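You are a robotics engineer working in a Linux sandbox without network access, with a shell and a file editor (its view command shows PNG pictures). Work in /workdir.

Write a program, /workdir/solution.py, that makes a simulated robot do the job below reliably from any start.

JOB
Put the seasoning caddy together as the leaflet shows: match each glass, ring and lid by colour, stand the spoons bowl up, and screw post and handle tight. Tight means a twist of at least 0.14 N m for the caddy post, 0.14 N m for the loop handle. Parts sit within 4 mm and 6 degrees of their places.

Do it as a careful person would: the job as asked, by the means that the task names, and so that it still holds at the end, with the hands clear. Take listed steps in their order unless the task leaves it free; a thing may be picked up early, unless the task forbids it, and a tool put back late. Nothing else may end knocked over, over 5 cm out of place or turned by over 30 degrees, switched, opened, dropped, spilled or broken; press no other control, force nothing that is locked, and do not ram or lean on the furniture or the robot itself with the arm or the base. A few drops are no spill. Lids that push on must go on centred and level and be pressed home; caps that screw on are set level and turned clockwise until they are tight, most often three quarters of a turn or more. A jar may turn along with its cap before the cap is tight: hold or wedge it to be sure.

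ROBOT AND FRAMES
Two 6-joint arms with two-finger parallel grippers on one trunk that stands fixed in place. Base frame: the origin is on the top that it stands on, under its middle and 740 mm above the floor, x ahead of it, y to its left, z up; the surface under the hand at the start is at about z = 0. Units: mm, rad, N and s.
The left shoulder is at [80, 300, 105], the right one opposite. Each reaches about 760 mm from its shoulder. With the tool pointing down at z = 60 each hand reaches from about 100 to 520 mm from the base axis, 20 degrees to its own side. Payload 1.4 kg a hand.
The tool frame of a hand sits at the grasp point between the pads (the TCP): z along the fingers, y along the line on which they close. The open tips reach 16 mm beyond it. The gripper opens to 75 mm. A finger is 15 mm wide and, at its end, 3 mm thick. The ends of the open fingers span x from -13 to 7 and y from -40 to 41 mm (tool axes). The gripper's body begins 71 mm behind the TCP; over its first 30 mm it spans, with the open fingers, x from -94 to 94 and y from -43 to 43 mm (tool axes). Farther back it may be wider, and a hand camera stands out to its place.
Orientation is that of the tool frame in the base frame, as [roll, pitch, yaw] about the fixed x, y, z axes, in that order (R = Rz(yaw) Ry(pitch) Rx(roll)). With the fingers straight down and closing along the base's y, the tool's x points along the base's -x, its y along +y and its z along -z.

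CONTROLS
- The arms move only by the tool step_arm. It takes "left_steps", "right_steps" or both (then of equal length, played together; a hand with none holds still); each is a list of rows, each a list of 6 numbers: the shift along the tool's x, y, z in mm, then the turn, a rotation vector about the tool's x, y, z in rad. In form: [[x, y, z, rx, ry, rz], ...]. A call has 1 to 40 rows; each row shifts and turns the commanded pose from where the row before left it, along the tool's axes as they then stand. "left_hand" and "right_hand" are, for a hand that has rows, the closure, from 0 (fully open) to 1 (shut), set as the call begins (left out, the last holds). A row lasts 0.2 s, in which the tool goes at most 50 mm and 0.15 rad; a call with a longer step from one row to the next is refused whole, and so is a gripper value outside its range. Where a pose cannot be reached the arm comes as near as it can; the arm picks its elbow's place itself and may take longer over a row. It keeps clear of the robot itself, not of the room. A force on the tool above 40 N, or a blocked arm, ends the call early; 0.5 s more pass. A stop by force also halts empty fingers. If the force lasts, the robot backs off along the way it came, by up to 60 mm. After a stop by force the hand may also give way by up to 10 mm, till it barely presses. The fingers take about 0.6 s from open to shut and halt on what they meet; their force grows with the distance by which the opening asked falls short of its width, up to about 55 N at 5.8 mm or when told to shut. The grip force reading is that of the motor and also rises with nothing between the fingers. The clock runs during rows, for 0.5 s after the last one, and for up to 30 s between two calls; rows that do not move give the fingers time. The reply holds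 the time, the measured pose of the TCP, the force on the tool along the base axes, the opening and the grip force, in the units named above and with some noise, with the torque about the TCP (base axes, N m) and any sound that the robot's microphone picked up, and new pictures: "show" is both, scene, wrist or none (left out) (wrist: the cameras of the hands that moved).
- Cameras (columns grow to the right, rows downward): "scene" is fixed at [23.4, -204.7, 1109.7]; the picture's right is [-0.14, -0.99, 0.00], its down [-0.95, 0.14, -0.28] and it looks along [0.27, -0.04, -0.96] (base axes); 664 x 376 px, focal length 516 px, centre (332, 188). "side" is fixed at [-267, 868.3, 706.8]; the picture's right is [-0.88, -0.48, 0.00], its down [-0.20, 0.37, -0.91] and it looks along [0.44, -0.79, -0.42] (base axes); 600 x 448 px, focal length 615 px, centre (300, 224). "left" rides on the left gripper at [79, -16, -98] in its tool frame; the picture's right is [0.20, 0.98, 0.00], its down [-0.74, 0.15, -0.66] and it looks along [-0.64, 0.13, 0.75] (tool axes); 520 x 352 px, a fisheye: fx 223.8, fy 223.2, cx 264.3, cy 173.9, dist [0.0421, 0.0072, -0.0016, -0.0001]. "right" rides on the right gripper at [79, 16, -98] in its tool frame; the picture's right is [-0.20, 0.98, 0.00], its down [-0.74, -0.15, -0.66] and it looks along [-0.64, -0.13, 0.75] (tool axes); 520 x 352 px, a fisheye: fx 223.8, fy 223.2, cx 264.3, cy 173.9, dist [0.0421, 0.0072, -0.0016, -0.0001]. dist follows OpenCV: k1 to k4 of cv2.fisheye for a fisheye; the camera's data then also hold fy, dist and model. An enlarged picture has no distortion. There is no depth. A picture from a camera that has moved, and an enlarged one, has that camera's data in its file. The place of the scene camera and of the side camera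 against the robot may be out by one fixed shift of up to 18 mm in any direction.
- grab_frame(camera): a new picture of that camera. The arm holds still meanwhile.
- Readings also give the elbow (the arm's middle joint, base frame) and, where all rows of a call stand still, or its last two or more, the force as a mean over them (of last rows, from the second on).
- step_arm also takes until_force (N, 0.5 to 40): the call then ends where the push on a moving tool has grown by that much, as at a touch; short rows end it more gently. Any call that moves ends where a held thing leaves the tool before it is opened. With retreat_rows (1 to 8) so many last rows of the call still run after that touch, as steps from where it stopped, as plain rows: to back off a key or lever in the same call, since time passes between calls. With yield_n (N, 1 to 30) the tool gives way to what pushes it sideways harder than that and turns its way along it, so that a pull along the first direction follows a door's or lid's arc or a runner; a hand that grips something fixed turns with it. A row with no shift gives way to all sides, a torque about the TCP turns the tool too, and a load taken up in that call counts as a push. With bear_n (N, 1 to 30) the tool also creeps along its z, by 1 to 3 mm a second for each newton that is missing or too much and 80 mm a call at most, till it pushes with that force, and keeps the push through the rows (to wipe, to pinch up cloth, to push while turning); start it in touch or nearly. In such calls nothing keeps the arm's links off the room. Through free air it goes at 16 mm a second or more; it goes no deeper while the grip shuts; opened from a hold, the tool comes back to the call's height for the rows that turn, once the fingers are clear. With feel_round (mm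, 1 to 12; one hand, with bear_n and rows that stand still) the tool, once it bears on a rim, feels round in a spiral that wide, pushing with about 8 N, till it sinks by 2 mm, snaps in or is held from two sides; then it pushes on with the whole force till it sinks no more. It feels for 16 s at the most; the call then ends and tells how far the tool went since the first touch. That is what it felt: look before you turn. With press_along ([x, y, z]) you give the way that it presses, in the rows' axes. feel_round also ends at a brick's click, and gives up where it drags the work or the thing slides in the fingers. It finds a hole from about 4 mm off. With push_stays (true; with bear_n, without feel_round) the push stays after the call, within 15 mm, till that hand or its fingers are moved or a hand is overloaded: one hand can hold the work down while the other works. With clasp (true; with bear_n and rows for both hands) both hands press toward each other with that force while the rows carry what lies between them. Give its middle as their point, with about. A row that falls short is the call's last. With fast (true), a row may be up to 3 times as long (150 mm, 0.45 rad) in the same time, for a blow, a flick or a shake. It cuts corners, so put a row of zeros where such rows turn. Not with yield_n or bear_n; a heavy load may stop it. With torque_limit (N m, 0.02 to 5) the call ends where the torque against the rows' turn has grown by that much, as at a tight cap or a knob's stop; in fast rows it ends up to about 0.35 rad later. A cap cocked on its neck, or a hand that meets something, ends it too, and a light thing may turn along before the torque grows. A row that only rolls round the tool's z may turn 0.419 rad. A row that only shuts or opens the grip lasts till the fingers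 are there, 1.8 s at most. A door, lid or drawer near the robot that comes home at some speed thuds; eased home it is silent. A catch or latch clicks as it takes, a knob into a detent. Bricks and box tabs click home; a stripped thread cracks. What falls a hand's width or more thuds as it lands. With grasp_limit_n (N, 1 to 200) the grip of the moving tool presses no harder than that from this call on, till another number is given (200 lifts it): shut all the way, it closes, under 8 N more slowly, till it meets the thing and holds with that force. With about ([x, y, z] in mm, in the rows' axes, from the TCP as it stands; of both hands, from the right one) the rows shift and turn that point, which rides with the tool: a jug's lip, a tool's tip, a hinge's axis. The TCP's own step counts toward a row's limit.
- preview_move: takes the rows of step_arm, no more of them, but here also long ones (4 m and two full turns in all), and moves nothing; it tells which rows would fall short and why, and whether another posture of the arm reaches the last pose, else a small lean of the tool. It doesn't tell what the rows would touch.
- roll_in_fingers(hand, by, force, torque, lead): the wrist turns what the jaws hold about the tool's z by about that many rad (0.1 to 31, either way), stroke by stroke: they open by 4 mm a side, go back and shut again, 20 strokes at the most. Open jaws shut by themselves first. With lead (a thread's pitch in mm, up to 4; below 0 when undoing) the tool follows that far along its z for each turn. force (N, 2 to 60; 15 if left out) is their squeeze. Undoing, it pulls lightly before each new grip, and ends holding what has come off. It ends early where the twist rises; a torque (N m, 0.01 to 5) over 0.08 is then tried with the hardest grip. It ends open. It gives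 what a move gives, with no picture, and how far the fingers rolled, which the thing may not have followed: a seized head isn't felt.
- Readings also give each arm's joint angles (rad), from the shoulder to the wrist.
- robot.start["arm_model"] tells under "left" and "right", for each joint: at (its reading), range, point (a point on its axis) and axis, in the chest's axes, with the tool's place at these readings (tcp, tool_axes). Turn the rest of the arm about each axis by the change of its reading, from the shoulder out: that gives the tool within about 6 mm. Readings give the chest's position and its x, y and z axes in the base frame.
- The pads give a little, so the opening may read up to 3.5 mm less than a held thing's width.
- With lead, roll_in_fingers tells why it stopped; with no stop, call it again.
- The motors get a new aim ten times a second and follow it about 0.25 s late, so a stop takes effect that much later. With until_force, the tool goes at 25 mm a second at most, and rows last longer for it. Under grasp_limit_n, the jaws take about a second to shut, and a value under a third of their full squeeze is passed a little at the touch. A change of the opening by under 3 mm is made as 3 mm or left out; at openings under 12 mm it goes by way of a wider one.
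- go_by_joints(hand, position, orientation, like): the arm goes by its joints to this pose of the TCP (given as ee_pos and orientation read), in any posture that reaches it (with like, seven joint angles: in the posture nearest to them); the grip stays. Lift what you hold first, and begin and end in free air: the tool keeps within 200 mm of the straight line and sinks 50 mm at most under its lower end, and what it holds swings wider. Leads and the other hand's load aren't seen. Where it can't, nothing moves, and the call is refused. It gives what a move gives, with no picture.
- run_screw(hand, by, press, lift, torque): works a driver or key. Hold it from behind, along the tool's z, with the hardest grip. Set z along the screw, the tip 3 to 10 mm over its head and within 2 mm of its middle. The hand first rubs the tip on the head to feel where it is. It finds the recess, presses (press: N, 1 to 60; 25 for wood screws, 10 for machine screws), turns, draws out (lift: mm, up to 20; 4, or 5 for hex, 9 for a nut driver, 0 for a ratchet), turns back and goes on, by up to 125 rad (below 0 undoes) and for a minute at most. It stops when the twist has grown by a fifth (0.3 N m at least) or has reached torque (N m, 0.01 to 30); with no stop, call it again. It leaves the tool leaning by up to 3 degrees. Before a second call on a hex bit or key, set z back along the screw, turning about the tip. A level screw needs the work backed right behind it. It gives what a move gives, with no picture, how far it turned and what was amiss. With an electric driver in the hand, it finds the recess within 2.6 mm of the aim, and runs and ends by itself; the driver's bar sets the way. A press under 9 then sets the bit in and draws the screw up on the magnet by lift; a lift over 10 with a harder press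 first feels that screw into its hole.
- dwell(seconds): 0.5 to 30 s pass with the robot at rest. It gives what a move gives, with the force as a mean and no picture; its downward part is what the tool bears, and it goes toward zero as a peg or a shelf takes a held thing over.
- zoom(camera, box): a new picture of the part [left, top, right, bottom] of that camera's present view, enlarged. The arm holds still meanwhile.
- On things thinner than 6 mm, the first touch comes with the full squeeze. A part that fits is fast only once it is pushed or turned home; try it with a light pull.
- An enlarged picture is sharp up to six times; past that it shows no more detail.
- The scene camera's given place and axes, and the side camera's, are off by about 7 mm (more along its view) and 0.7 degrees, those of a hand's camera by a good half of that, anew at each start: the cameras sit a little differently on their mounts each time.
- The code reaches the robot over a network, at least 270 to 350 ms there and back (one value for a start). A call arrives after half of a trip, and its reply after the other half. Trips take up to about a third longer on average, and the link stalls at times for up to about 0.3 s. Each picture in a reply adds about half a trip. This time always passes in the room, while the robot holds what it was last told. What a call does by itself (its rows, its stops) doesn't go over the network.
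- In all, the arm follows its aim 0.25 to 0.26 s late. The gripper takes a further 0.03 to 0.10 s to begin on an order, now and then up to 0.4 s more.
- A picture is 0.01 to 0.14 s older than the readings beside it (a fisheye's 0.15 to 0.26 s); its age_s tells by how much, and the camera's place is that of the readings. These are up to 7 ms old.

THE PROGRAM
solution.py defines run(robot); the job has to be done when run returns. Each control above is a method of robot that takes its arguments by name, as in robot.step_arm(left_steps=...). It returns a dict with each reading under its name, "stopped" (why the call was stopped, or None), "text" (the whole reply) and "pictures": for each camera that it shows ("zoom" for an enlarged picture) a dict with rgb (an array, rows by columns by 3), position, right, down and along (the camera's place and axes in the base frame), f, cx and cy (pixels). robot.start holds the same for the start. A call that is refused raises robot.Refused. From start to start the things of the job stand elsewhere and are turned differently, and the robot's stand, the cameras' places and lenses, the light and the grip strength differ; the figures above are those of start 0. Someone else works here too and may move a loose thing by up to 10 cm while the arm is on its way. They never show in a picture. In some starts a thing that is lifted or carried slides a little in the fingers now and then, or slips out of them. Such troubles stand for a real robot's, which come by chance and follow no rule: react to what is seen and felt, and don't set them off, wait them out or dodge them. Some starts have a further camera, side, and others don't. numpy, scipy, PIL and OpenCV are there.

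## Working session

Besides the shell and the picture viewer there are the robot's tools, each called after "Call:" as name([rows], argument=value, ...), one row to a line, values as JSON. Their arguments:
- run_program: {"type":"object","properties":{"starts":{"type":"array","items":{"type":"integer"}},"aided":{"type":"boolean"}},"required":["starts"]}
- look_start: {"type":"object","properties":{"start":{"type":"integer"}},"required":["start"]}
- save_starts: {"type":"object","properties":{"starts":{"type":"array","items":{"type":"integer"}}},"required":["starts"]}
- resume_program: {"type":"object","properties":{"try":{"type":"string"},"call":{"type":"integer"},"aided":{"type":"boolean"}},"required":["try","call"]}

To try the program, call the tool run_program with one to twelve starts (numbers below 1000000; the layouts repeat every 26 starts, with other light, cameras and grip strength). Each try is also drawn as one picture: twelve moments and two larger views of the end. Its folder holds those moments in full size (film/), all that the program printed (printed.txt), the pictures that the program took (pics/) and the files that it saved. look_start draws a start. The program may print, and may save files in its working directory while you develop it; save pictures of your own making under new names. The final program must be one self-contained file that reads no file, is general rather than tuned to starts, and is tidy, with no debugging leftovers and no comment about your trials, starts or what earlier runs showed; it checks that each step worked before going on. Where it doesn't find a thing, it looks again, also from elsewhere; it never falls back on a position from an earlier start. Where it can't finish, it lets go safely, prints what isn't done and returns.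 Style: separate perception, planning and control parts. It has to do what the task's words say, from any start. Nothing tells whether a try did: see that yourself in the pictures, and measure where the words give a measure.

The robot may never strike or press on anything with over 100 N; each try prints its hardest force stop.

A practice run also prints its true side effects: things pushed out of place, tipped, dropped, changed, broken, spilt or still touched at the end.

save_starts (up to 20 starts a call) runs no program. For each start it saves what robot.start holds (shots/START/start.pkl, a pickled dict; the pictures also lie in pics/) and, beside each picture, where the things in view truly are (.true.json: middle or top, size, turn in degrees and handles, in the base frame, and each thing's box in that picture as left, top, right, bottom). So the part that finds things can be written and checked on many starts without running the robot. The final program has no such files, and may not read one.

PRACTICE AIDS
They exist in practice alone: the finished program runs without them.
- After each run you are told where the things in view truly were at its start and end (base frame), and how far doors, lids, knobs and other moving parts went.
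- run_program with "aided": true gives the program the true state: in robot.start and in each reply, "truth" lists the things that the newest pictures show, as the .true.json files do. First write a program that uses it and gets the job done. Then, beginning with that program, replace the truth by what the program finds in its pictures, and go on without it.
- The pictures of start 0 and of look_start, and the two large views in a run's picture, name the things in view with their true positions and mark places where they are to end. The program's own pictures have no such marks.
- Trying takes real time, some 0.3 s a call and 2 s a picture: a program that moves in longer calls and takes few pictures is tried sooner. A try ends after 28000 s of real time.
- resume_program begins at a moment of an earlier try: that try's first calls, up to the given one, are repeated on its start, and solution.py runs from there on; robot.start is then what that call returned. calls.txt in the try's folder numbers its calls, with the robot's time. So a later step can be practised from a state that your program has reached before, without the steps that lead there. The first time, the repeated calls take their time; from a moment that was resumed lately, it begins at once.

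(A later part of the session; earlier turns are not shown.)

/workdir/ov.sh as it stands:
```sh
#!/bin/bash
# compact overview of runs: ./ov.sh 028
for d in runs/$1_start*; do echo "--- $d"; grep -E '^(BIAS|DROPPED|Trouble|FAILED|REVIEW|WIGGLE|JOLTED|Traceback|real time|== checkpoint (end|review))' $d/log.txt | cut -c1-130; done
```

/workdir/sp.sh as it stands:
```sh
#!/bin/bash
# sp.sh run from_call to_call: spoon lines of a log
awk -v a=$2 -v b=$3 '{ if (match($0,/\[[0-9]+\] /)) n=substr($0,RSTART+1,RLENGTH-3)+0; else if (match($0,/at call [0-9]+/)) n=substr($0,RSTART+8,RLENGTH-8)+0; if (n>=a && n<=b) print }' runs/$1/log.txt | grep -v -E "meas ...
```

Call:
run_program(starts=[15,17,13,24,20,19,65,66], aided=true)

```text
start 15: the program ran to its end; ended at 1665 s after 725 calls; force stops 0; side effects: none; picture: runs/036_start15/film.png
truly, at the start (base frame, mm): caddy foot middle [296.0, 12.0, 40.0], turned -102.0 degrees; chilli flakes glass middle [478.0, -162.0, 38.0], turned -118.0 degrees; red lid middle [456.0, -269.0, 15.0], turned -72.0 degrees; seasoning spoon middle [203.0, -387.0, 63.0], turned -83.0 degrees; sugar glass middle [347.0, -175.0, 38.0], turned -89.0 degrees; white lid middle [334.0, -265.0, 15.0], turned -87.0 degrees; seasoning spoon middle [262.0, -380.0, 63.0], turned -83.0 degrees; fish sauce glass middle [256.0, 167.0, 38.0], turned -116.0 degrees; yellow lid middle [165.0, 314.0, 15.0], turned -124.0 degrees; seasoning spoon middle [322.0, -373.0, 63.0], turned -83.0 degrees; vinegar glass middle [241.0, -186.0, 38.0], turned -64.0 degrees; green lid middle [165.0, -285.0, 15.0], turned -89.0 degrees; seasoning spoon middle [382.0, -366.0, 63.0], turned -83.0 degrees; ring frame middle [395.0, 233.0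, 26.0], turned -95.0 degrees; caddy post middle [295.0, 404.0, 44.0], turned -91.0 degrees; loop handle middle [390.0, 402.0, 51.0], turned -91.0 degrees
truly, at the end (base frame, mm): caddy foot middle [296.0, 11.0, 40.0], turned -100.0 degrees; chilli flakes glass middle [330.0, 43.0, 54.0], turned -89.0 degrees; red lid middle [329.0, 44.0, 100.0], turned -28.0 degrees; seasoning spoon middle [292.0, -53.0, 78.0], turned 71.0 degrees; sugar glass middle [325.0, -23.0, 54.0], turned -9.0 degrees; white lid middle [326.0, -23.0, 100.0], turned -48.0 degrees; seasoning spoon middle [232.0, 15.0, 78.0], turned 90.0 degrees; fish sauce glass middle [261.0, -21.0, 54.0], turned -131.0 degrees; yellow lid middle [261.0, -20.0, 100.0], turned 102.0 degrees; seasoning spoon middle [360.0, 6.0, 78.0], turned 71.0 degrees; vinegar glass middle [265.0, 46.0, 54.0], turned -28.0 degrees; green lid middle [265.0, 46.0, 100.0], turned -28.0 degrees; seasoning spoon middle [300.0, 75.0, 78.0], turned 7.0 degrees; ring frame middle [296.0, 11.0, 42.0], turned -94.0 degrees; caddy post middle [296.0, 11.0, 100.0], turned 175.0 degrees; loop handle middle [296.0, 11.0, 159.0], turned -147.0 degrees

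start 17: the program ran to its end; ended at 2152 s after 1006 calls; force stops 0; side effects: caddy spoon1 is still touched; picture: runs/036_start17/film.png
truly, at the start (base frame, mm): caddy foot middle [312.0, 21.0, 40.0], turned -115.0 degrees; chilli flakes glass middle [460.0, -148.0, 38.0], turned -85.0 degrees; red lid middle [476.0, -268.0, 15.0], turned -65.0 degrees; seasoning spoon middle [253.0, -438.0, 63.0], turned -70.0 degrees; sugar glass middle [346.0, -187.0, 38.0], turned -93.0 degrees; white lid middle [364.0, -279.0, 15.0], turned -118.0 degrees; seasoning spoon middle [309.0, -417.0, 63.0], turned -70.0 degrees; fish sauce glass middle [251.0, 220.0, 38.0], turned -90.0 degrees; yellow lid middle [153.0, 283.0, 15.0], turned -80.0 degrees; seasoning spoon middle [366.0, -397.0, 63.0], turned -70.0 degrees; vinegar glass middle [197.0, -156.0, 38.0], turned -67.0 degrees; green lid middle [265.0, -261.0, 15.0], turned -105.0 degrees; seasoning spoon middle [422.0, -376.0, 63.0], turned -70.0 degrees; ring frame middle [395.0, 251.0, 26.0], turned -91.0 degrees; caddy post middle [413.0, 404.0, 44.0], turned -67.0 degrees; loop handle middle [501.0, 441.0, 51.0], turned -67.0 degrees
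truly, at the end (base frame, mm): caddy foot middle [315.0, 20.0, 40.0], turned -111.0 degrees; chilli flakes glass middle [346.0, 55.0, 54.0], turned -60.0 degrees; red lid middle [346.0, 56.0, 100.0], turned -14.0 degrees; seasoning spoon middle [252.0, 16.0, 78.0], turned 98.0 degrees; sugar glass middle [349.0, -10.0, 54.0], turned -9.0 degrees; white lid middle [349.0, -10.0, 100.0], turned -80.0 degrees; seasoning spoon middle [318.0, -42.0, 210.0], turned -14.0 degrees; fish sauce glass middle [284.0, -15.0, 54.0], turned -105.0 degrees; yellow lid middle [284.0, -15.0, 100.0], turned 177.0 degrees; seasoning spoon middle [379.0, 24.0, 78.0], turned 75.0 degrees; vinegar glass middle [281.0, 51.0, 54.0], turned -32.0 degrees; green lid middle [281.0, 52.0, 100.0], turned -20.0 degrees; seasoning spoon middle [312.0, 84.0, 78.0], turned 34.0 degrees; ring frame middle [316.0, 20.0, 42.0], turned -86.0 degrees; caddy post middle [315.0, 20.0, 100.0], turned -142.0 degrees; loop handle middle [315.0, 20.0, 159.0], turned -138.0 degrees

start 13: the program ran to its end; ended at 1589 s after 692 calls; force stops 0; side effects: none; picture: runs/036_start13/film.png
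truly, at the start (base frame, mm): caddy foot middle [326.0, 48.0, 40.0], turned -88.0 degrees; chilli flakes glass middle [423.0, -146.0, 38.0], turned -94.0 degrees; red lid middle [436.0, -229.0, 15.0], turned -111.0 degrees; seasoning spoon middle [291.0, -411.0, 63.0], turned -98.0 degrees; sugar glass middle [295.0, -159.0, 38.0], turned -125.0 degrees; white lid middle [344.0, -313.0, 15.0], turned -87.0 degrees; seasoning spoon middle [351.0, -419.0, 63.0], turned -98.0 degrees; fish sauce glass middle [170.0, 121.0, 38.0], turned -95.0 degrees; yellow lid middle [201.0, 265.0, 15.0], turned -100.0 degrees; seasoning spoon middle [410.0, -427.0, 63.0], turned -98.0 degrees; vinegar glass middle [116.0, -75.0, 38.0], turned -66.0 degrees; green lid middle [205.0, -309.0, 15.0], turned -85.0 degrees; seasoning spoon middle [470.0, -435.0, 63.0], turned -98.0 degrees; ring frame middle [382.0, 262.0, 26.0], turned -92.0 degrees; caddy post middle [393.0, 423.0, 44.0], turned -100.0 degrees; loop handle middle [487.0, 407.0, 51.0], turned -100.0 degrees
truly, at the end (base frame, mm): caddy foot middle [326.0, 47.0, 40.0], turned -86.0 degrees; chilli flakes glass middle [360.0, 81.0, 54.0], turned -120.0 degrees; red lid middle [360.0, 82.0, 100.0], turned -71.0 degrees; seasoning spoon middle [327.0, -18.0, 78.0], turned 62.0 degrees; sugar glass middle [358.0, 13.0, 54.0], turned -52.0 degrees; white lid middle [358.0, 13.0, 100.0], turned 11.0 degrees; seasoning spoon middle [263.0, 47.0, 78.0], turned 38.0 degrees; fish sauce glass middle [294.0, 14.0, 54.0], turned -131.0 degrees; yellow lid middle [294.0, 13.0, 100.0], turned 165.0 degrees; seasoning spoon middle [391.0, 46.0, 78.0], turned 47.0 degrees; vinegar glass middle [295.0, 80.0, 54.0], turned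 -11.0 degrees; green lid middle [295.0, 81.0, 100.0], turned -74.0 degrees; seasoning spoon middle [327.0, 111.0, 78.0], turned -1.0 degrees; ring frame middle [326.0, 46.0, 42.0], turned -90.0 degrees; caddy post middle [326.0, 47.0, 100.0], turned 180.0 degrees; loop handle middle [326.0, 47.0, 159.0], turned -136.0 degrees

start 24: the program ran to its end; ended at 1541 s after 678 calls; force stops 0; side effects: none; picture: runs/036_start24/film.png
truly, at the start (base frame, mm): caddy foot middle [370.0, 12.0, 40.0], turned -62.0 degrees; chilli flakes glass middle [388.0, -204.0, 38.0], turned -78.0 degrees; red lid middle [425.0, -293.0, 15.0], turned -91.0 degrees; seasoning spoon middle [296.0, -450.0, 63.0], turned -65.0 degrees; sugar glass middle [240.0, -192.0, 38.0], turned -80.0 degrees; white lid middle [350.0, -290.0, 15.0], turned -90.0 degrees; seasoning spoon middle [350.0, -425.0, 63.0], turned -65.0 degrees; fish sauce glass middle [191.0, 202.0, 38.0], turned -121.0 degrees; yellow lid middle [181.0, 327.0, 15.0], turned -55.0 degrees; seasoning spoon middle [405.0, -400.0, 63.0], turned -65.0 degrees; vinegar glass middle [152.0, -172.0, 38.0], turned -80.0 degrees; green lid middle [173.0, -283.0, 15.0], turned -90.0 degrees; seasoning spoon middle [459.0, -374.0, 63.0], turned -65.0 degrees; ring frame middle [364.0, 233.0, 26.0], turned -91.0 degrees; caddy post middle [300.0, 460.0, 44.0], turned -117.0 degrees; loop handle middle [385.0, 417.0, 51.0], turned -117.0 degrees
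truly, at the end (base frame, mm): caddy foot middle [370.0, 12.0, 40.0], turned -62.0 degrees; chilli flakes glass middle [402.0, 45.0, 54.0], turned -48.0 degrees; red lid middle [402.0, 46.0, 100.0], turned -51.0 degrees; seasoning spoon middle [370.0, -52.0, 78.0], turned 69.0 degrees; sugar glass middle [400.0, -23.0, 54.0], turned 24.0 degrees; white lid middle [401.0, -22.0, 100.0], turned -55.0 degrees; seasoning spoon middle [306.0, 12.0, 78.0], turned 97.0 degrees; fish sauce glass middle [336.0, -20.0, 54.0], turned -156.0 degrees; yellow lid middle [336.0, -19.0, 100.0], turned -36.0 degrees; seasoning spoon middle [433.0, 12.0, 78.0], turned 77.0 degrees; vinegar glass middle [338.0, 46.0, 54.0], turned -15.0 degrees; green lid middle [338.0, 47.0, 100.0], turned -137.0 degrees; seasoning spoon middle [369.0, 76.0, 78.0], turned 27.0 degrees; ring frame middle [369.0, 12.0, 42.0], turned -90.0 degrees; caddy post middle [370.0, 12.0, 100.0], turned 157.0 degrees; loop handle middle [370.0, 12.0, 159.0], turned -127.0 degrees

start 20: the program ran to its end; ended at 1467 s after 635 calls; force stops 0; side effects: none; picture: runs/036_start20/film.png
truly, at the start (base frame, mm): caddy foot middle [307.0, 18.0, 40.0], turned -104.0 degrees; chilli flakes glass middle [424.0, -189.0, 38.0], turned -116.0 degrees; red lid middle [521.0, -241.0, 15.0], turned -96.0 degrees; seasoning spoon middle [350.0, -427.0, 63.0], turned -88.0 degrees; sugar glass middle [316.0, -164.0, 38.0], turned -88.0 degrees; white lid middle [406.0, -333.0, 15.0], turned -112.0 degrees; seasoning spoon middle [410.0, -425.0, 63.0], turned -88.0 degrees; fish sauce glass middle [125.0, 85.0, 38.0], turned -80.0 degrees; yellow lid middle [241.0, 262.0, 15.0], turned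 -52.0 degrees; seasoning spoon middle [470.0, -423.0, 63.0], turned -88.0 degrees; vinegar glass middle [152.0, -130.0, 38.0], turned -92.0 degrees; green lid middle [308.0, -291.0, 15.0], turned -91.0 degrees; seasoning spoon middle [530.0, -422.0, 63.0], turned -88.0 degrees; ring frame middle [394.0, 253.0, 26.0], turned -79.0 degrees; caddy post middle [211.0, 414.0, 44.0], turned -84.0 degrees; loop handle middle [305.0, 424.0, 51.0], turned -84.0 degrees
truly, at the end (base frame, mm): caddy foot middle [307.0, 18.0, 40.0], turned -102.0 degrees; chilli flakes glass middle [334.0, 56.0, 54.0], turned -87.0 degrees; red lid middle [333.0, 57.0, 100.0], turned -51.0 degrees; seasoning spoon middle [245.0, 6.0, 78.0], turned 44.0 degrees; sugar glass middle [346.0, -9.0, 54.0], turned -143.0 degrees; white lid middle [346.0, -8.0, 100.0], turned -61.0 degrees; seasoning spoon middle [320.0, -45.0, 78.0], turned 90.0 degrees; fish sauce glass middle [283.0, -20.0, 54.0], turned -95.0 degrees; yellow lid middle [283.0, -20.0, 100.0], turned -57.0 degrees; seasoning spoon middle [296.0, 81.0, 78.0], turned 42.0 degrees; vinegar glass middle [270.0, 44.0, 54.0], turned -48.0 degrees; green lid middle [269.0, 45.0, 100.0], turned -37.0 degrees; seasoning spoon middle [370.0, 31.0, 78.0], turned 51.0 degrees; ring frame middle [308.0, 18.0, 42.0], turned -79.0 degrees; caddy post middle [307.0, 18.0, 100.0], turned -148.0 degrees; loop handle middle [307.0, 18.0, 159.0], turned -142.0 degrees

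start 19: the program ran to its end; ended at 1424 s after 628 calls; force stops 0; side effects: none; picture: runs/036_start19/film.png
truly, at the start (base frame, mm): caddy foot middle [322.0, 28.0, 40.0], turned -74.0 degrees; chilli flakes glass middle [489.0, -78.0, 38.0], turned -101.0 degrees; red lid middle [540.0, -240.0, 15.0], turned -92.0 degrees; seasoning spoon middle [218.0, -367.0, 63.0], turned -77.0 degrees; sugar glass middle [343.0, -157.0, 38.0], turned -79.0 degrees; white lid middle [440.0, -233.0, 15.0], turned -82.0 degrees; seasoning spoon middle [276.0, -353.0, 63.0], turned -77.0 degrees; fish sauce glass middle [264.0, 187.0, 38.0], turned -93.0 degrees; yellow lid middle [152.0, 231.0, 15.0], turned -66.0 degrees; seasoning spoon middle [335.0, -340.0, 63.0], turned -77.0 degrees; vinegar glass middle [188.0, -159.0, 38.0], turned -82.0 degrees; green lid middle [267.0, -158.0, 15.0], turned -89.0 degrees; seasoning spoon middle [393.0, -327.0, 63.0], turned -77.0 degrees; ring frame middle [395.0, 283.0, 26.0], turned -95.0 degrees; caddy post middle [403.0, 452.0, 44.0], turned -100.0 degrees; loop handle middle [496.0, 436.0, 51.0], turned -100.0 degrees
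truly, at the end (base frame, mm): caddy foot middle [321.0, 28.0, 40.0], turned -73.0 degrees; chilli flakes glass middle [358.0, 60.0, 54.0], turned -77.0 degrees; red lid middle [357.0, 61.0, 100.0], turned -47.0 degrees; seasoning spoon middle [319.0, -36.0, 78.0], turned 73.0 degrees; sugar glass middle [351.0, -5.0, 54.0], turned 0.0 degrees; white lid middle [351.0, -5.0, 100.0], turned -48.0 degrees; seasoning spoon middle [258.0, 32.0, 78.0], turned 90.0 degrees; fish sauce glass middle [287.0, -4.0, 54.0], turned -109.0 degrees; yellow lid middle [287.0, -3.0, 100.0], turned -113.0 degrees; seasoning spoon middle [386.0, 25.0, 78.0], turned 70.0 degrees; vinegar glass middle [291.0, 61.0, 54.0], turned -32.0 degrees; green lid middle [291.0, 62.0, 100.0], turned -64.0 degrees; seasoning spoon middle [324.0, 91.0, 78.0], turned 24.0 degrees; ring frame middle [321.0, 28.0, 42.0], turned -93.0 degrees; caddy post middle [321.0, 28.0, 100.0], turned 177.0 degrees; loop handle middle [321.0, 28.0, 159.0], turned -136.0 degrees

start 65: the program ran to its end; ended at 1426 s after 639 calls; force stops 0; side effects: none; picture: runs/036_start65/film.png
truly, at the start (base frame, mm): caddy foot middle [326.0, 48.0, 40.0], turned -88.0 degrees; chilli flakes glass middle [423.0, -146.0, 38.0], turned -94.0 degrees; red lid middle [436.0, -229.0, 15.0], turned -111.0 degrees; seasoning spoon middle [291.0, -411.0, 63.0], turned -98.0 degrees; sugar glass middle [295.0, -159.0, 38.0], turned -125.0 degrees; white lid middle [344.0, -313.0, 15.0], turned -87.0 degrees; seasoning spoon middle [351.0, -419.0, 63.0], turned -98.0 degrees; fish sauce glass middle [170.0, 121.0, 38.0], turned -95.0 degrees; yellow lid middle [201.0, 265.0, 15.0], turned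 -100.0 degrees; seasoning spoon middle [410.0, -427.0, 63.0], turned -98.0 degrees; vinegar glass middle [116.0, -75.0, 38.0], turned -66.0 degrees; green lid middle [205.0, -309.0, 15.0], turned -85.0 degrees; seasoning spoon middle [470.0, -435.0, 63.0], turned -98.0 degrees; ring frame middle [382.0, 262.0, 26.0], turned -92.0 degrees; caddy post middle [393.0, 423.0, 44.0], turned -100.0 degrees; loop handle middle [487.0, 407.0, 51.0], turned -100.0 degrees
truly, at the end (base frame, mm): caddy foot middle [326.0, 47.0, 40.0], turned -86.0 degrees; chilli flakes glass middle [359.0, 78.0, 54.0], turned -75.0 degrees; red lid middle [359.0, 78.0, 100.0], turned -71.0 degrees; seasoning spoon middle [325.0, -17.0, 78.0], turned 69.0 degrees; sugar glass middle [360.0, 14.0, 54.0], turned -50.0 degrees; white lid middle [360.0, 15.0, 100.0], turned -37.0 degrees; seasoning spoon middle [262.0, 48.0, 78.0], turned 45.0 degrees; fish sauce glass middle [294.0, 15.0, 54.0], turned -120.0 degrees; yellow lid middle [293.0, 15.0, 100.0], turned 164.0 degrees; seasoning spoon middle [390.0, 46.0, 78.0], turned 64.0 degrees; vinegar glass middle [295.0, 82.0, 54.0], turned -5.0 degrees; green lid middle [295.0, 82.0, 100.0], turned -69.0 degrees; seasoning spoon middle [326.0, 111.0, 78.0], turned 13.0 degrees; ring frame middle [326.0, 47.0, 42.0], turned -91.0 degrees; caddy post middle [326.0, 47.0, 100.0], turned 179.0 degrees; loop handle middle [326.0, 47.0, 159.0], turned -132.0 degrees

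start 66: the program ran to its end; ended at 1464 s after 642 calls; force stops 0; side effects: none; picture: runs/036_start66/film.png
truly, at the start (base frame, mm): caddy foot middle [378.0, 21.0, 40.0], turned -70.0 degrees; chilli flakes glass middle [437.0, -207.0, 38.0], turned -64.0 degrees; red lid middle [440.0, -290.0, 15.0], turned -90.0 degrees; seasoning spoon middle [307.0, -371.0, 63.0], turned -98.0 degrees; sugar glass middle [343.0, -191.0, 38.0], turned -73.0 degrees; white lid middle [335.0, -288.0, 15.0], turned -87.0 degrees; seasoning spoon middle [366.0, -379.0, 63.0], turned -98.0 degrees; fish sauce glass middle [141.0, 115.0, 38.0], turned -83.0 degrees; yellow lid middle [170.0, 223.0, 15.0], turned -62.0 degrees; seasoning spoon middle [426.0, -387.0, 63.0], turned -98.0 degrees; vinegar glass middle [212.0, -146.0, 38.0], turned -107.0 degrees; green lid middle [149.0, -240.0, 15.0], turned -74.0 degrees; seasoning spoon middle [485.0, -395.0, 63.0], turned -98.0 degrees; ring frame middle [375.0, 253.0, 26.0], turned -93.0 degrees; caddy post middle [217.0, 446.0, 44.0], turned -115.0 degrees; loop handle middle [303.0, 406.0, 51.0], turned -115.0 degrees
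truly, at the end (base frame, mm): caddy foot middle [378.0, 21.0, 40.0], turned -67.0 degrees; chilli flakes glass middle [412.0, 55.0, 54.0], turned 14.0 degrees; red lid middle [411.0, 56.0, 100.0], turned -42.0 degrees; seasoning spoon middle [378.0, -43.0, 78.0], turned 68.0 degrees; sugar glass middle [412.0, -13.0, 54.0], turned -3.0 degrees; white lid middle [412.0, -12.0, 100.0], turned -52.0 degrees; seasoning spoon middle [314.0, 21.0, 78.0], turned 46.0 degrees; fish sauce glass middle [346.0, -12.0, 54.0], turned -118.0 degrees; yellow lid middle [347.0, -11.0, 100.0], turned -94.0 degrees; seasoning spoon middle [442.0, 20.0, 78.0], turned 40.0 degrees; vinegar glass middle [346.0, 54.0, 54.0], turned -62.0 degrees; green lid middle [346.0, 54.0, 100.0], turned 6.0 degrees; seasoning spoon middle [379.0, 85.0, 78.0], turned 8.0 degrees; ring frame middle [378.0, 21.0, 42.0], turned -91.0 degrees; caddy post middle [378.0, 21.0, 100.0], turned 170.0 degrees; loop handle middle [378.0, 21.0, 159.0], turned -132.0 degrees
```

```bash
cd /workdir; ./ov.sh 036; grep -n "checkpoint" runs/036_start17/log.txt | tail -8; tail -30 runs/036_start17/log.txt | cut -c1-170
```

```text
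--- runs/036_start13
Trouble: the red glass is not seen where it should be.
Trouble: the white lid has slipped out of the fingers.
Trouble: the spoon 3 has slipped out of the fingers.
== checkpoint review at call 686, clock 1568.8, real 3107
== checkpoint end at call 692, clock 1588.5, real 3133
real time 3133
--- runs/036_start15
WIGGLE 2.5
WIGGLE 4.5
Trouble: the yellow lid stops 7 mm short of its place.
WIGGLE 2.5
WIGGLE 4.5
Trouble: the yellow lid stops 7 mm short of its place.
== checkpoint review at call 719, clock 1647.1, real 3609
== checkpoint end at call 725, clock 1664.8, real 3634
real time 3634
--- runs/036_start17
WIGGLE 2.5
WIGGLE 4.5
Trouble: the green lid stops 7 mm short of its place.
Trouble: the spoon 2 does not go into its place.
Trouble: the spoon 2 does not go into its place.
Trouble: the spoon 2 is not seen where it should be.
Trouble: the spoon 2 does not go into its place.
Trouble: there is no place for the spoon 2.
Trouble: there is no place for the spoon 2.
Trouble: there is no place for the spoon 2.
Trouble: there is no place for the spoon 2.
Trouble: there is no place for the spoon 2.
Trouble: there is no place for the spoon 2.
Trouble: there is no place for the spoon 2.
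Trouble: there is no place for the spoon 2.
Trouble: there is no place for the spoon 2.
Trouble: there is no place for the spoon 2.
Trouble: there is no place for the spoon 2.
Traceback (most recent call last):
Trouble: there is no place for the spoon 2.
Trouble: there is no place for the spoon 2.
Trouble: there is no place for the spoon 2.
== checkpoint end at call 1006, clock 2152.0, real 5011
real time 5011
--- runs/036_start19
WIGGLE 2.5
== checkpoint review at call 617, clock 1383.2, real 2962
== checkpoint end at call 628, clock 1423.6, real 3023
real time 3023
--- runs/036_start20
== checkpoint review at call 626, clock 1441.8, real 2908
== checkpoint end at call 635, clock 1466.8, real 2939
real time 2939
--- runs/036_start24
Trouble: the green lid is not seen where it should be.
Trouble: the green lid is not seen where it should be.
== checkpoint review at call 668, clock 1513.4, real 3026
== checkpoint end at call 678, clock 1540.8, real 3063
real time 3063
--- runs/036_start65
== checkpoint review at call 627, clock 1383.3, real 2829
== checkpoint end at call 639, clock 1425.6, real 2881
real time 2881
--- runs/036_start66
Trouble: the right arm was stopped: stopped in row 6 (right hand): the held thing left the tool; the commanded pose is now the mea
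Trouble: the red glass has slipped out of the fingers.
== checkpoint review at call 633, clock 1436.8, real 3094
== checkpoint end at call 642, clock 1463.6, real 3132
real time 3133
456:== checkpoint 10 loop handle at call 348, clock 801.0, real 1626
496:== checkpoint screw at call 376, clock 868.2, real 1773
651:== checkpoint 11 spoon 4 at call 509, clock 1115.7, real 2445
691:== checkpoint 12 spoon 3 at call 533, clock 1173.3, real 2547
745:== checkpoint 13 spoon 2 at call 561, clock 1237.3, real 2684
1373:== checkpoint 14 spoon 2 at call 865, clock 1860.1, real 4492
1638:    checkpoint(f'{k} {step.part.name}');job.perform(step)
1647:== checkpoint end at call 1006, clock 2152.0, real 5011
   [975] measure right green lid: hid q 0.00 d [-0. -0. -0.] [ 0.  0. -0.] m0 slant 0.4 T[281  52 100] y-20 t0 err[ -5.4 -14.8  -0. ]
   [975] measure right yellow lid: ok q 0.55 0.65 d [0.6 4.6 2. ] [ 0.3  0.5 -2.8] m1 slant 0.9 T[284 -15 100] y177 t0 err[ -0.8 -10.3  -0.2]
   [975] measure right ring frame: ok q 0.62 d [3.2 1.1 2.8] [ 0.2 -0.6 -3.5] m23 slant 0.5 T[316  20  42] y-86 t0 err[-1.  -8.9  0.2]
   [975] measure right foot: NO q 0.36 d [ 0. -0.  0.] [-0.  -0.  -0.1] m0 slant 0.5 T[315  20  40] y-111 t0 err[ 0.  -8.6  0.2]
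offset [ 7.19  6.67 33.6 ] slant 3.4 force [-0.9, -0.4, 4.2]
Trouble: the spoon 2 does not go into its place.
Trouble: there is no place for the spoon 2.
Trouble: there is no place for the spoon 2.
Trouble: there is no place for the spoon 2.
Trouble: there is no place for the spoon 2.
Trouble: there is no place for the spoon 2.
Trouble: there is no place for the spoon 2.
Trouble: there is no place for the spoon 2.
Trouble: there is no place for the spoon 2.
Trouble: there is no place for the spoon 2.
Trouble: there is no place for the spoon 2.
Trouble: there is no place for the spoon 2.
Traceback (most recent call last):
  File "solution.py", line 2745, in run
    checkpoint(f'{k} {step.part.name}');job.perform(step)
                                        ~~~~~~~~~~~^^^^^^
  File "solution.py", line 2546, in perform
    raise Trouble(f"the {step.part.name} could not be fitted")
<run_path>.Trouble: the spoon 2 could not be fitted

Trouble: there is no place for the spoon 2.
Trouble: there is no place for the spoon 2.
Trouble: there is no place for the spoon 2.
== checkpoint end at call 1006, clock 2152.0, real 5011
real time 5011
```

```bash
cd /workdir; W=160 ./sp.sh 036_start17 561 640 | head -90
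```

```text
 [561] right spoon 3: q 0.80 d [-0.6 0.3 -0.] [-0.6 0.6 3.3] m1 slant 1.1 T[376 23 78] y74 t0 err[1.6 -9.3 -0.7]
== checkpoint 13 spoon 2 at call 561, clock 1237.3, real 2684
pick spoon 2 right [0 0 65] 8.7 289 30 7.7
 [564] right spoon 2: q 0.65 0.65 d [-0.3 0.4 -0.1] [0.6 0.9 -3.4] m0 slant 1.2 T[309 -417 63] y-70 t0 err[-6.2 -9.7 -0.2]
 [566] right spoon 2: q 0.76 0.74 d [0.6 -0.4 0.4] [-0.4 -0.1 0.3] m2 slant 1.1 T[309 -417 63] y-70 t0 err[-6. -10.1 -0.1]
 [570] right spoon 2: hid q 0.00 d [-0. -0. 0.] [-0. 0. -0.] m0 slant 0.9 T[307 -418 98] y-71 t1 err[-3.3 -10. 44.3]
DISPLAY [-39.98 -1.33 110.]
 [573] right spoon 2: hid q 0.00 d [-0. -0. -0.] [0. -0. 0.] m0 slant 0.1 T[208 8 144] y96 t3 err[-1.6 -2.7 46.5]
DISPLAY [-39.98 -1.41 110.]
 [592] right spoon 2: hid q 0.00 d [-0. 0. -0.] [0. 0. -0.] m0 slant 0.4 T[210 3 143] y96 t11 err[-2.1 6.6 44.1]
DISPLAY [-39.97 -1.56 110.]
 [611] right spoon 2: hid q 0.00 d [-0. 0. 0.] [0. -0. -0.] m0 slant 0.3 T[210 4 143] y96 t12 err[-3. 7.3 43.9]
DISPLAY [-39.96 -1.78 110.]
 [630] right spoon 2: hid q 0.00 d [0. 0. 0.] [-0. 0. -0.] m0 slant 0.5 T[214 3 143] y95 t12 err[-4.8 8.6 43.4]
```

```bash
cd /workdir; sed -n '745,800p' runs/036_start17/log.txt | cut -c1-170; grep -n "spoon 2" runs/036_start17/log.txt | sed -n '8,75p' | sed -E 's/ +/ /g' | cut -c1-150
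```

```text
== checkpoint 13 spoon 2 at call 561, clock 1237.3, real 2684
pick spoon 2 right [ 0  0 65] 8.7 289 30 7.7
   [564] measure right spoon rack: ok q 0.92 d [ 1.  -1.4 -0. ] [-0.3  0.3 -0.3] m3 slant 0.1 
   [564] measure right spoon 2: ok q 0.65 0.65 d [-0.3  0.4 -0.1] [ 0.6  0.9 -3.4] m0 slant 1.2 T[ 309 -417   63] y-70 t0 err[-6.2 -9.7 -0.2]
   [566] measure right spoon rack: ok q 0.91 d [ 0.2  0.3 -0.2] [-0.1  0.3  0. ] m2 slant 0.1 
   [566] measure right spoon 2: ok q 0.76 0.74 d [ 0.6 -0.4  0.4] [-0.4 -0.1  0.3] m2 slant 1.1 T[ 309 -417   63] y-70 t0 err[ -6.  -10.1  -0.1]
grip error [-1.45  0.32 -1.77 -0.01 -0.    0.01]
width 7.4 40.9
   [570] measure right spoon 2: hid q 0.00 d [-0. -0.  0.] [-0.  0. -0.] m0 slant 0.9 T[ 307 -418   98] y-71 t1 err[ -3.3 -10.   44.3]
DISPLAY [-39.98  -1.33 110.  ]
   [573] measure right spoon 2: hid q 0.00 d [-0. -0. -0.] [ 0. -0.  0.] m0 slant 0.1 T[208   8 144] y96 t3 err[-1.6 -2.7 46.5]
   [575] measure right red lid: ok q 0.92 d [1.2 0.7 1.4] [-0.  -0.3 -0.3] m1 slant 0.5 T[343  55 100] y-15 t0 err[ 2.5 -8.1 -0.1]
   [575] measure right white lid: ok q 0.94 d [-0.5 -0.6  0.1] [ 0.1 -0.  -0.1] m1 slant 0.7 T[346 -11 100] y-73 t0 err[ 1.  -8.1 -0.3]
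   [575] measure right green lid: ok q 0.88 d [-0.3 -0.1  0.2] [-0.1  0.  -0. ] m1 slant 0.8 T[278  52 100] y-21 t0 err[ 2.8 -7.4  0.3]
   [575] measure right yellow lid: ok q 0.94 d [-0.  -0.1  0.1] [-0.1 -0.   0. ] m0 slant 0.5 T[280 -15 100] y176 t0 err[ 1.7 -6.9  0.2]
   [575] measure right ring frame: ok q 0.79 d [-0.2 -0.2  0.2] [0.2 0.1 0. ] m1 slant 0.4 T[312  20  42] y-87 t0 err[ 1.7 -8.   0.3]
   [575] measure right foot: ok q 0.89 d [-0.2 -0.1  0.3] [-0.   0.3 -0. ] m1 slant 0.4 T[312  20  40] y-111 t0 err[ 1.7 -8.   0.3]
offset [-20.16  -1.57  61.92] slant 0.4 force [0.7, 0.9, 0.9]
   [578] measure right red lid: ok q 0.85 d [-0.1  0.7  0.5] [-0.2 -0.2  0.5] m1 slant 0.4 T[343  55 100] y-15 t0 err[ 2.6 -8.  -0.1]
   [578] measure right white lid: ok q 0.96 d [ 0.1  0.3 -0.1] [-0.1 -0.1  0. ] m1 slant 0.6 T[346 -11 100] y-74 t0 err[ 1.2 -8.  -0.3]
   [578] measure right green lid: ok q 0.89 d [-0.3 -0.  -0.1] [-0.1 -0.   0. ] m1 slant 0.8 T[278  52 100] y-21 t0 err[ 2.9 -7.3  0.3]
   [578] measure right yellow lid: ok q 0.96 d [0.2 0.1 0.1] [-0.1  0.   0. ] m1 slant 0.5 T[280 -15 100] y176 t0 err[ 1.9 -6.9  0.2]
   [578] measure right ring frame: ok q 0.75 d [ 0.  -0.1  0.1] [0.1 0.  0. ] m0 slant 0.4 T[312  20  42] y-87 t0 err[ 1.8 -7.9  0.3]
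   [578] measure right foot: ok q 0.97 d [ 0.1 -0.   0.2] [-0.1  0.2 -0. ] m3 slant 0.4 T[312  20  40] y-112 t0 err[ 1.9 -7.9  0.3]
offset [-8.83 -7.57 39.06] slant 1.8 force [-1.5, -0.9, 1.2]
   [581] measure right red lid: ok q 0.88 d [ 1.2 -0.5  0.3] [-0.2 -0.2 -1.1] m1 slant 0.4 T[343  55 100] y-15 t0 err[ 2.7 -8.  -0.1]
   [581] measure right white lid: ok q 0.92 d [ 0.4 -0.  -0.1] [-0.1 -0.1 -0. ] m2 slant 0.6 T[346 -11 100] y-74 t0 err[ 1.2 -8.  -0.3]
   [581] measure right green lid: ok q 0.82 d [ 0.1 -0.  -0.1] [-0.2 -0.1  0. ] m1 slant 0.7 T[278  52 100] y-21 t0 err[ 2.8 -7.3  0.2]
   [581] measure right yellow lid: ok q 0.92 d [0.3 0.1 0. ] [-0.  0.  0.] m2 slant 0.5 T[280 -14 100] y176 t0 err[ 1.8 -7.8  0.1]
   [581] measure right ring frame: ok q 0.76 d [ 0.2 -0.   0. ] [ 0.1  0.1 -0. ] m1 slant 0.4 T[312  20  42] y-87 t0 err[ 1.8 -7.8  0.3]
   [581] measure right foot: ok q 0.98 d [ 0.2 -0.   0.3] [-0.1  0.3 -0. ] m4 slant 0.4 T[312  20  40] y-112 t0 err[ 1.8 -7.8  0.3]
offset [-7.62 -3.95 38.67] slant 1.2 force [-1.4, -1.6, 1.4]
   [584] measure right red lid: ok q 0.88 d [ 0.7 -0.3  0.3] [-0.2 -0.1 -0.6] m1 slant 0.3 T[343  56 100] y-15 t0 err[ 2.6 -8.9 -0.1]
   [584] measure right white lid: ok q 0.93 d [ 0.2 -0.  -0.1] [-0.  -0.1 -0. ] m0 slant 0.6 T[346 -10 100] y-74 t0 err[ 1.1 -9.  -0.4]
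   [584] measure right green lid: ok q 0.85 d [ 0.  -0.  -0.1] [-0. -0.  0.] m0 slant 0.7 T[279  52 100] y-21 t0 err[ 1.8 -7.2  0.2]
   [584] measure right yellow lid: ok q 0.88 d [ 0.1 -0.   0. ] [-0.  -0.1  0. ] m0 slant 0.5 T[281 -14 100] y176 t0 err[ 0.8 -7.8  0.1]
   [584] measure right ring frame: ok q 0.76 d [ 0.1 -0.1  0.1] [ 0.1  0.1 -0.1] m1 slant 0.4 T[313  20  42] y-87 t0 err[ 0.7 -7.8  0.3]
   [584] measure right foot: ok q 0.99 d [ 0.1 -0.2  0.4] [-0.1  0.3 -0. ] m3 slant 0.4 T[313  20  40] y-112 t0 err[ 0.8 -7.8  0.3]
offset [-0.94  0.98 38.91] slant 0.5 force [-0.9, -1.2, 1.1]
   [587] measure right red lid: ok q 0.88 d [ 0.1 -0.5 -0.2] [-0.1 -0.  -0.4] m0 slant 0.3 T[344  56 100] y-15 t0 err[ 1.6 -8.9 -0.2]
   [587] measure right white lid: ok q 0.96 d [-0.  -0.  -0.2] [ 0. -0. -0.] m0 slant 0.6 T[346 -10 100] y-74 t0 err[ 1.1 -9.  -0.4]
   [587] measure right green lid: ok q 0.85 d [-0.  0. -0.] [-0.1 -0.1  0. ] m0 slant 0.7 T[279  52 100] y-21 t0 err[ 1.8 -7.2  0.2]
   [587] measure right yellow lid: ok q 0.91 d [-0.   0.   0.1] [-0.1 -0.  -0. ] m0 slant 0.5 T[281 -14 100] y176 t0 err[ 0.7 -7.8  0.1]
   [587] measure right ring frame: ok q 0.75 d [ 0.1 -0.1  0. ] [ 0.1  0.1 -0.1] m1 slant 0.4 T[313  20  42] y-87 t0 err[ 0.7 -7.8  0.3]
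   [587] measure right foot: ok q 0.97 d [-0.  -0.1  0.3] [-0.1  0.3 -0. ] m2 slant 0.4 T[313  20  40] y-112 t0 err[ 0.8 -7.8  0.3]
offset [-0.95  1.06 37.89] slant 0.3 force [-2.5, -2.0, -0.3]
   [588] TEXT stopped in row 3 (right hand): the force on the tool changed by as much as was asked; the commanded pose now lies on the row's line, as far along as the too
   [589] measure right red lid: ok q 0.86 d [-1.2  0.3 -0.6] [-0.1 -0.   1. ] m2 slant 0.2 T[344  56 100] y-15 t0 err[ 0.6 -8.5 -0.2]
   [589] measure right white lid: ok q 0.91 d [-1.   0.2 -0.2] [ 0.  -0.1 -1. ] m0 slant 0.6 T[346 -10 100] y-74 t0 err[ 0.3 -8.5 -0.4]
   [589] measure right green lid: ok q 0.89 d [-0.3 -0.1  0.1] [-0.1 -0.1  0.1] m1 slant 0.7 T[279  52 100] y-21 t0 err[ 0.7 -7.1  0.2]
   [589] measure right yellow lid: ok q 0.92 d [0.1 0.1 0. ] [-0.1 -0.  -0. ] m0 slant 0.5 T[281 -14 100] y176 t0 err[-0.1 -7.5  0.1]
   [589] measure right ring frame: ok q 0.69 d [-0.  -0.1  0. ] [ 0.1  0.1 -0.1] m1 slant 0.4 T[313  20  42] y-87 t0 err[-0.1 -7.5  0.3]
   [589] measure right foot: ok q 0.94 d [-0.1 -0.   0.3] [-0.   0.3  0. ] m2 slant 0.4 T[313  20  40] y-112 t0 err[ 0.  -7.5  0.3]
offset [-5.66 -1.16 37.74] slant 0.7 force [-0.9, -0.4, 0.5]
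DISPLAY [-39.98  -1.41 110.  ]
   [592] measure right spoon 2: hid q 0.00 d [-0.  0. -0.] [ 0.  0. -0.] m0 slant 0.4 T[210   3 143] y96 t11 err[-2.1  6.6 44.1]
845: [611] measure right spoon 2: hid q 0.00 d [-0. 0. 0.] [ 0. -0. -0.] m0 slant 0.3 T[210 4 143] y96 t12 err[-3. 7.3 43.9]
890: [630] measure right spoon 2: hid q 0.00 d [0. 0. 0.] [-0. 0. -0.] m0 slant 0.5 T[214 3 143] y95 t12 err[-4.8 8.6 43.4]
935: [649] measure right spoon 2: hid q 0.00 d [-0. 0. 0.] [-0. 0. -0.] m0 slant 1.1 T[212 2 144] y95 t13 err[-6.2 8.3 43.4]
980: [668] measure right spoon 2: hid q 0.00 d [-0. 0. 0.] [-0. 0. 0.] m0 slant 0.7 T[211 -4 140] y95 t16 err[-6.6 12.6 42.6]
1024:Trouble: the spoon 2 does not go into its place.
1026: [689] measure right spoon 2: hid q 0.00 d [0. 0. 0.] [ 0. 0. -0.] m0 slant 0.4 T[212 -1 146] y95 t17 err[-6.6 12.1 42.4]
1071: [708] measure right spoon 2: hid q 0.00 d [0. 0. 0.] [ 0. -0. 0.] m0 slant 0.8 T[213 0 144] y95 t16 err[-8.6 12.1 42.1]
1116: [727] measure right spoon 2: hid q 0.00 d [0. 0. 0.] [ 0. 0. -0.] m0 slant 0.7 T[216 -2 147] y95 t19 err[-9.3 14.8 40.9]
1161: [746] measure right spoon 2: hid q 0.00 d [-0. 0. 0.] [0. 0. 0.] m0 slant 0.4 T[212 -9 146] y95 t21 err[-10. 16.3 40.3]
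1206: [765] measure right spoon 2: hid q 0.00 d [ 0. -0. 0.] [-0. 0. -0.] m0 slant 0.6 T[213 -10 143] y95 t22 err[-11.4 17.2 41. ]
1251: [784] measure right spoon 2: hid q 0.00 d [-0. -0. 0.] [-0. -0. 0.] m0 slant 0.8 T[212 -9 143] y95 t23 err[-11.5 18.2 39.6]
1295:Trouble: the spoon 2 does not go into its place.
1296: [805] measure right spoon 2: hid q 0.00 d [-0. -0. -0.] [0. 0. 0.] m0 slant 1.3 T[ 297 -207 53] y25 t27 err[15.2 10.1 35.4]
1298: [808] measure right spoon 2: hid q 0.00 d [-0. -0. 0.] [-0. -0. 0.] m0 slant 3.4 T[ 268 -225 35] y24 t57 err[30.2 19.2 18.8]
1300: [811] measure right spoon 2: hid q 0.00 d [-0. -0. -0.] [-0. -0. -0.] m0 slant 0.5 T[ 278 -220 41] y24 t54 err[29.7 19.2 21.8]
1302: [813] measure right spoon 2: hid q 0.00 d [0. 0. 0.] [0. 0. 0.] m0 slant 5.3 T[ 256 -228 26] y23 t67 err[34. 20.4 10.7]
1304: [817] measure right spoon 2: NO q 0.10 0.41 d [-23. -1.9 1.1] [ 3.6 28.4 8.1] m31 slant 5.3 T[ 253 -217 4] y-58 t90 err[37.7 9.7 32.1]
1305:Trouble: the spoon 2 is not seen where it should be.
1310: [827] search scene spoon 2: ok q 0.39 0.32 0.31 0.24 0.44 0.95 0.91 0.44 0.47 0.45 0.47 0.69 0.69 0.28 0.59 0.23 0.14 0.14 c [0.04 0.58 0.34 0.1
1311: [829] search left spoon 2: ok q 0.86 0.86 0.39 0.43 0.70 0.73 0.43 0.85 0.15 0.55 0.71 c [0.71 0.6 0.33 0.71 0.41 0.33] a [0.95 0.92 0.93 0.95 0
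1312: [831] measure left spoon 2: ok q 0.74 0.85 d [-1. -2.8 0. ] [-0.8 1.5 7.9] m8 slant 89.9 T[ 253 -217 4] y-58 t90 err[ -3.1 -10.6 1. ]
1373:== checkpoint 14 spoon 2 at call 865, clock 1860.1, real 4492
1374:pick spoon 2 right [ 0 0 52] 8.7 33 -30 15.1
1375: [868] measure right spoon 2: ok q 0.81 d [-3.7 2.5 0.7] [ 0.3 -1.6 0.5] m3 slant 90.4 T[ 253 -217 4] y-58 t90 err[-5.3 -9. 1.1]
1376: [870] measure right spoon 2: ok q 0.86 d [-0.3 1.1 -0.5] [-0.3 0.3 0.2] m3 slant 90.3 T[ 253 -217 4] y-58 t90 err[-6.1 -8. 1. ]
1379: [875] measure right spoon 2: ok q 0.97 d [ 0.1 0.4 -0.5] [-1.8 -0.1 0.1] m3 slant 87.0 T[ 263 -214 72] y-57 t87 err[-5.7 -7.5 0.8]
1381: [877] measure right spoon 2: ok q 0.94 d [-0.1 -0.4 0.1] [0.9 0. 0. ] m1 slant 1.4 T[319 -83 189] y-17 t2 err[ -2.3 -10.7 -0.3]
1425: [896] measure right spoon 2: ok q 0.96 d [-1.7 -2.8 0.4] [ 3.1 -0. 0. ] m13 slant 2.8 T[319 -82 187] y-17 t4 err[-1.3 -9.8 -0.4]
1470: [915] measure right spoon 2: ok q 0.97 d [ -7.1 -12.1 1.9] [12.9 0.1 -0.1] m235 slant 12.1 T[ 315 -113 187] y-17 t13 err[-3.3 -7.3 1.4]
1493: [925] measure right spoon 2: ok q 0.96 d [-3.8 -6.7 1.6] [ 7. -0.1 0.4] m43 slant 6.9 T[ 313 -117 183] y-14 t8 err[ 0.2 -8.7 1.1]
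1537: [944] measure right spoon 2: ok q 0.95 d [-2. -3.4 -0.2] [ 4.3 -0.1 -0.3] m23 slant 4.1 T[ 321 -162 193] y-14 t4 err[ 0.8 -9.6 0.7]
1581: [961] measure right spoon 2: ok q 0.93 d [ 0.5 0.6 -0.6] [-1.3 0.1 -1.2] m6 slant 0.1 T[317 -47 210] y-15 t1 err[-1.8 -7.8 0.9]
1624:Trouble: the spoon 2 does not go into its place.
1625:Trouble: there is no place for the spoon 2.
1626:Trouble: there is no place for the spoon 2.
1627:Trouble: there is no place for the spoon 2.
1628:Trouble: there is no place for the spoon 2.
1629:Trouble: there is no place for the spoon 2.
1630:Trouble: there is no place for the spoon 2.
1631:Trouble: there is no place for the spoon 2.
1632:Trouble: there is no place for the spoon 2.
1633:Trouble: there is no place for the spoon 2.
1634:Trouble: there is no place for the spoon 2.
1635:Trouble: there is no place for the spoon 2.
1642:<run_path>.Trouble: the spoon 2 could not be fitted
1644:Trouble: there is no place for the spoon 2.
1645:Trouble: there is no place for the spoon 2.
1646:Trouble: there is no place for the spoon 2.
```

```bash
cd /workdir; sed -n 1,250p src/40_world.py | grep -n -A14 "def dangling"; grep -n -A62 "^def fit_stick" src/30_vision.py; ls runs/036_start17/pics | awk -F_ '$1>=566 && $1<=576'; sed -n '561,580p' runs/036_start17/calls.txt | cut -c1-200
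```

```text
190:    def dangling(self):
191-        """Whether it is a spoon in a hand, which swivels between the pads at a light touch."""
192-        return self.held and self.shape is SPOON
193-
194-    @property
195-    def middle(self):
196-        return apply(self.pose, self.shape.centre)
197-
198-    def chain(self):
199-        """This thing and all things that it rests on."""
200-        return [self] + (self.parent.chain() if isinstance(self.parent, Thing) else [])
201-
202-    def slanted(self, slant):
203-        """Its pose on the table at this slant, with its middle over the origin."""
204-        pose = turn("x", slant) @ shift(*-self.shape.centre)
308:def fit_stick(view, shape, expected, covariance, scene, hinge):
309-    """Fits a wooden stick that may have slid, and swivelled about the y axis of a hinge. Its sides
310-    look much the same however it is foreshortened, so it takes a clear view of its free end."""
311-    angles, slides = np.mgrid[-12:13:3, -5:3:2.5].reshape(2, -1)
312-    poses = hinge @ turn("y", angles * DEG) @ inverse(hinge) @ expected @ shift(z=slides)
313-    depth, background = cast_rays(scene, poses[:, :3, 3])
314-    best, best_merit = Fit(expected), 0.0
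315-    if depth.min() < 1 or WOOD in background or not view.lens.shows(view.lens.project(poses[:, :3, 3])).all():
316-        return best
317-    for pose, unlikeliness in zip(poses, 0.005 * (np.abs(angles) + np.abs(slides))):
318-        fit = fine_fit(view, shape, pose, covariance, scene, pose, 2.5)
319-        if fit.quality > 0.5:
320-            end, merit = fit.support[fit.edges.points[:, 2] < 1.6], fit.edges.shares() @ (fit.support > 0)
321-            if len(end) >= 3 and end.mean() > 0.2 and merit - unlikeliness > best_merit:
322-                best, best_merit = fit, merit - unlikeliness
323-    return best
324-
325-
326-def colour_agreement(view, shape, pose, scene):
327-    """How well the colours in the picture suit a part at this pose (camera axes), 0 to 1."""
328-    rays = apply(pose, shape.points)
329-    pixels = view.lens.project(rays)
330-    depth, materials = cast_rays([(shape, pose)], rays)
331-    seen = view.lens.shows(pixels) & (depth < cast_rays(scene, rays)[0]) & (materials != HOLE)
332-    return view.likeness(materials[seen], pixels[seen, None]).mean() if seen.any() else 0.0
333-
334-
335-def background_agreement(view, shape, pose, scene, otherwise):
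336-    """The share of a part's outline beside which the expected background shows, 0 to 1, if enough
337-    of that is plain and unlike the part."""
338-    edges = visible_edges(view, shape, pose, scene)
339-    plain = (edges.outer < WHITE) & ~np.isin(edges.outer, shape.materials)
340-    beside = edges.pixels + 8 * view.lens.focal[0] / norm(pose[:3, 3]) * edges.normals
341-    return view.likeness(edges.outer[plain], beside[plain, None]).mean() if plain.sum() > 12 else otherwise
342-
343-
344-def ground_heights(supports, places):
345-    """Height of the topmost support, a (shape, pose) pair, or else of the table at each place."""
346-    sky = 1e5
347-    depth = cast_rays([(shape, shift(z=-sky) @ pose) for shape, pose in supports],
348-                      places * [1, 1, 0] - [0, 0, sky])[0]
349-    return np.where(np.isfinite(depth), (1 - depth) * sky, 0.0)
350-
351-
352-def grid(x_range, y_range, stride):
353-    return np.mgrid[slice(*x_range, stride), slice(*y_range, stride), 0:1].reshape(3, -1).T
354-
355-
356-def colour_scores(view, camera, shape, rests, places):
357-    """How much better a part's colours suit it than its surroundings, for each rest pose (rows)
358-    moved to each place (columns)."""
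359-    known = np.flatnonzero(shape.materials != HOLE)
360-    known = known[np.unique(np.round(shape.points[known] / 6), axis=0, return_index=True)[1]]
361-    known = known[np.resize(np.random.default_rng(0).permutation(len(known)), 48)]
362-    to_camera, scores = inverse(camera), []
363-    offsets = np.array_split((places @ to_camera[:3, :3].T).astype(np.float32), len(places) // 20000 + 1)
364-
365-    def likeness(points):
366-        points = apply(to_camera, points).astype(np.float32)[:, None]
367-        return np.concatenate([view.likeness(shape.materials[known], view.lens.project(points + part))
368-                               .mean(axis=0) for part in offsets])
369-
370-    for rest in rests:
568_zoom.json
568_zoom.png
573_zoom.json
573_zoom.png
576_zoom.json
576_zoom.png
561 1237.6 s zoom
562 1245.5 s step_arm
563 1246.7 s step_arm
564 1247.0 s zoom
565 1251.3 s step_arm
566 1251.6 s zoom
567 1256.0 s step_arm
568 1258.2 s step_arm
569 1260.8 s step_arm
570 1261.1 s zoom
571 1270.5 s step_arm
572 1274.5 s step_arm
573 1274.8 s zoom
574 1277.4 s step_arm
575 1277.7 s zoom
576 1281.6 s step_arm
577 1284.2 s step_arm
578 1284.5 s zoom
579 1288.1 s step_arm
580 1290.7 s step_arm
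```

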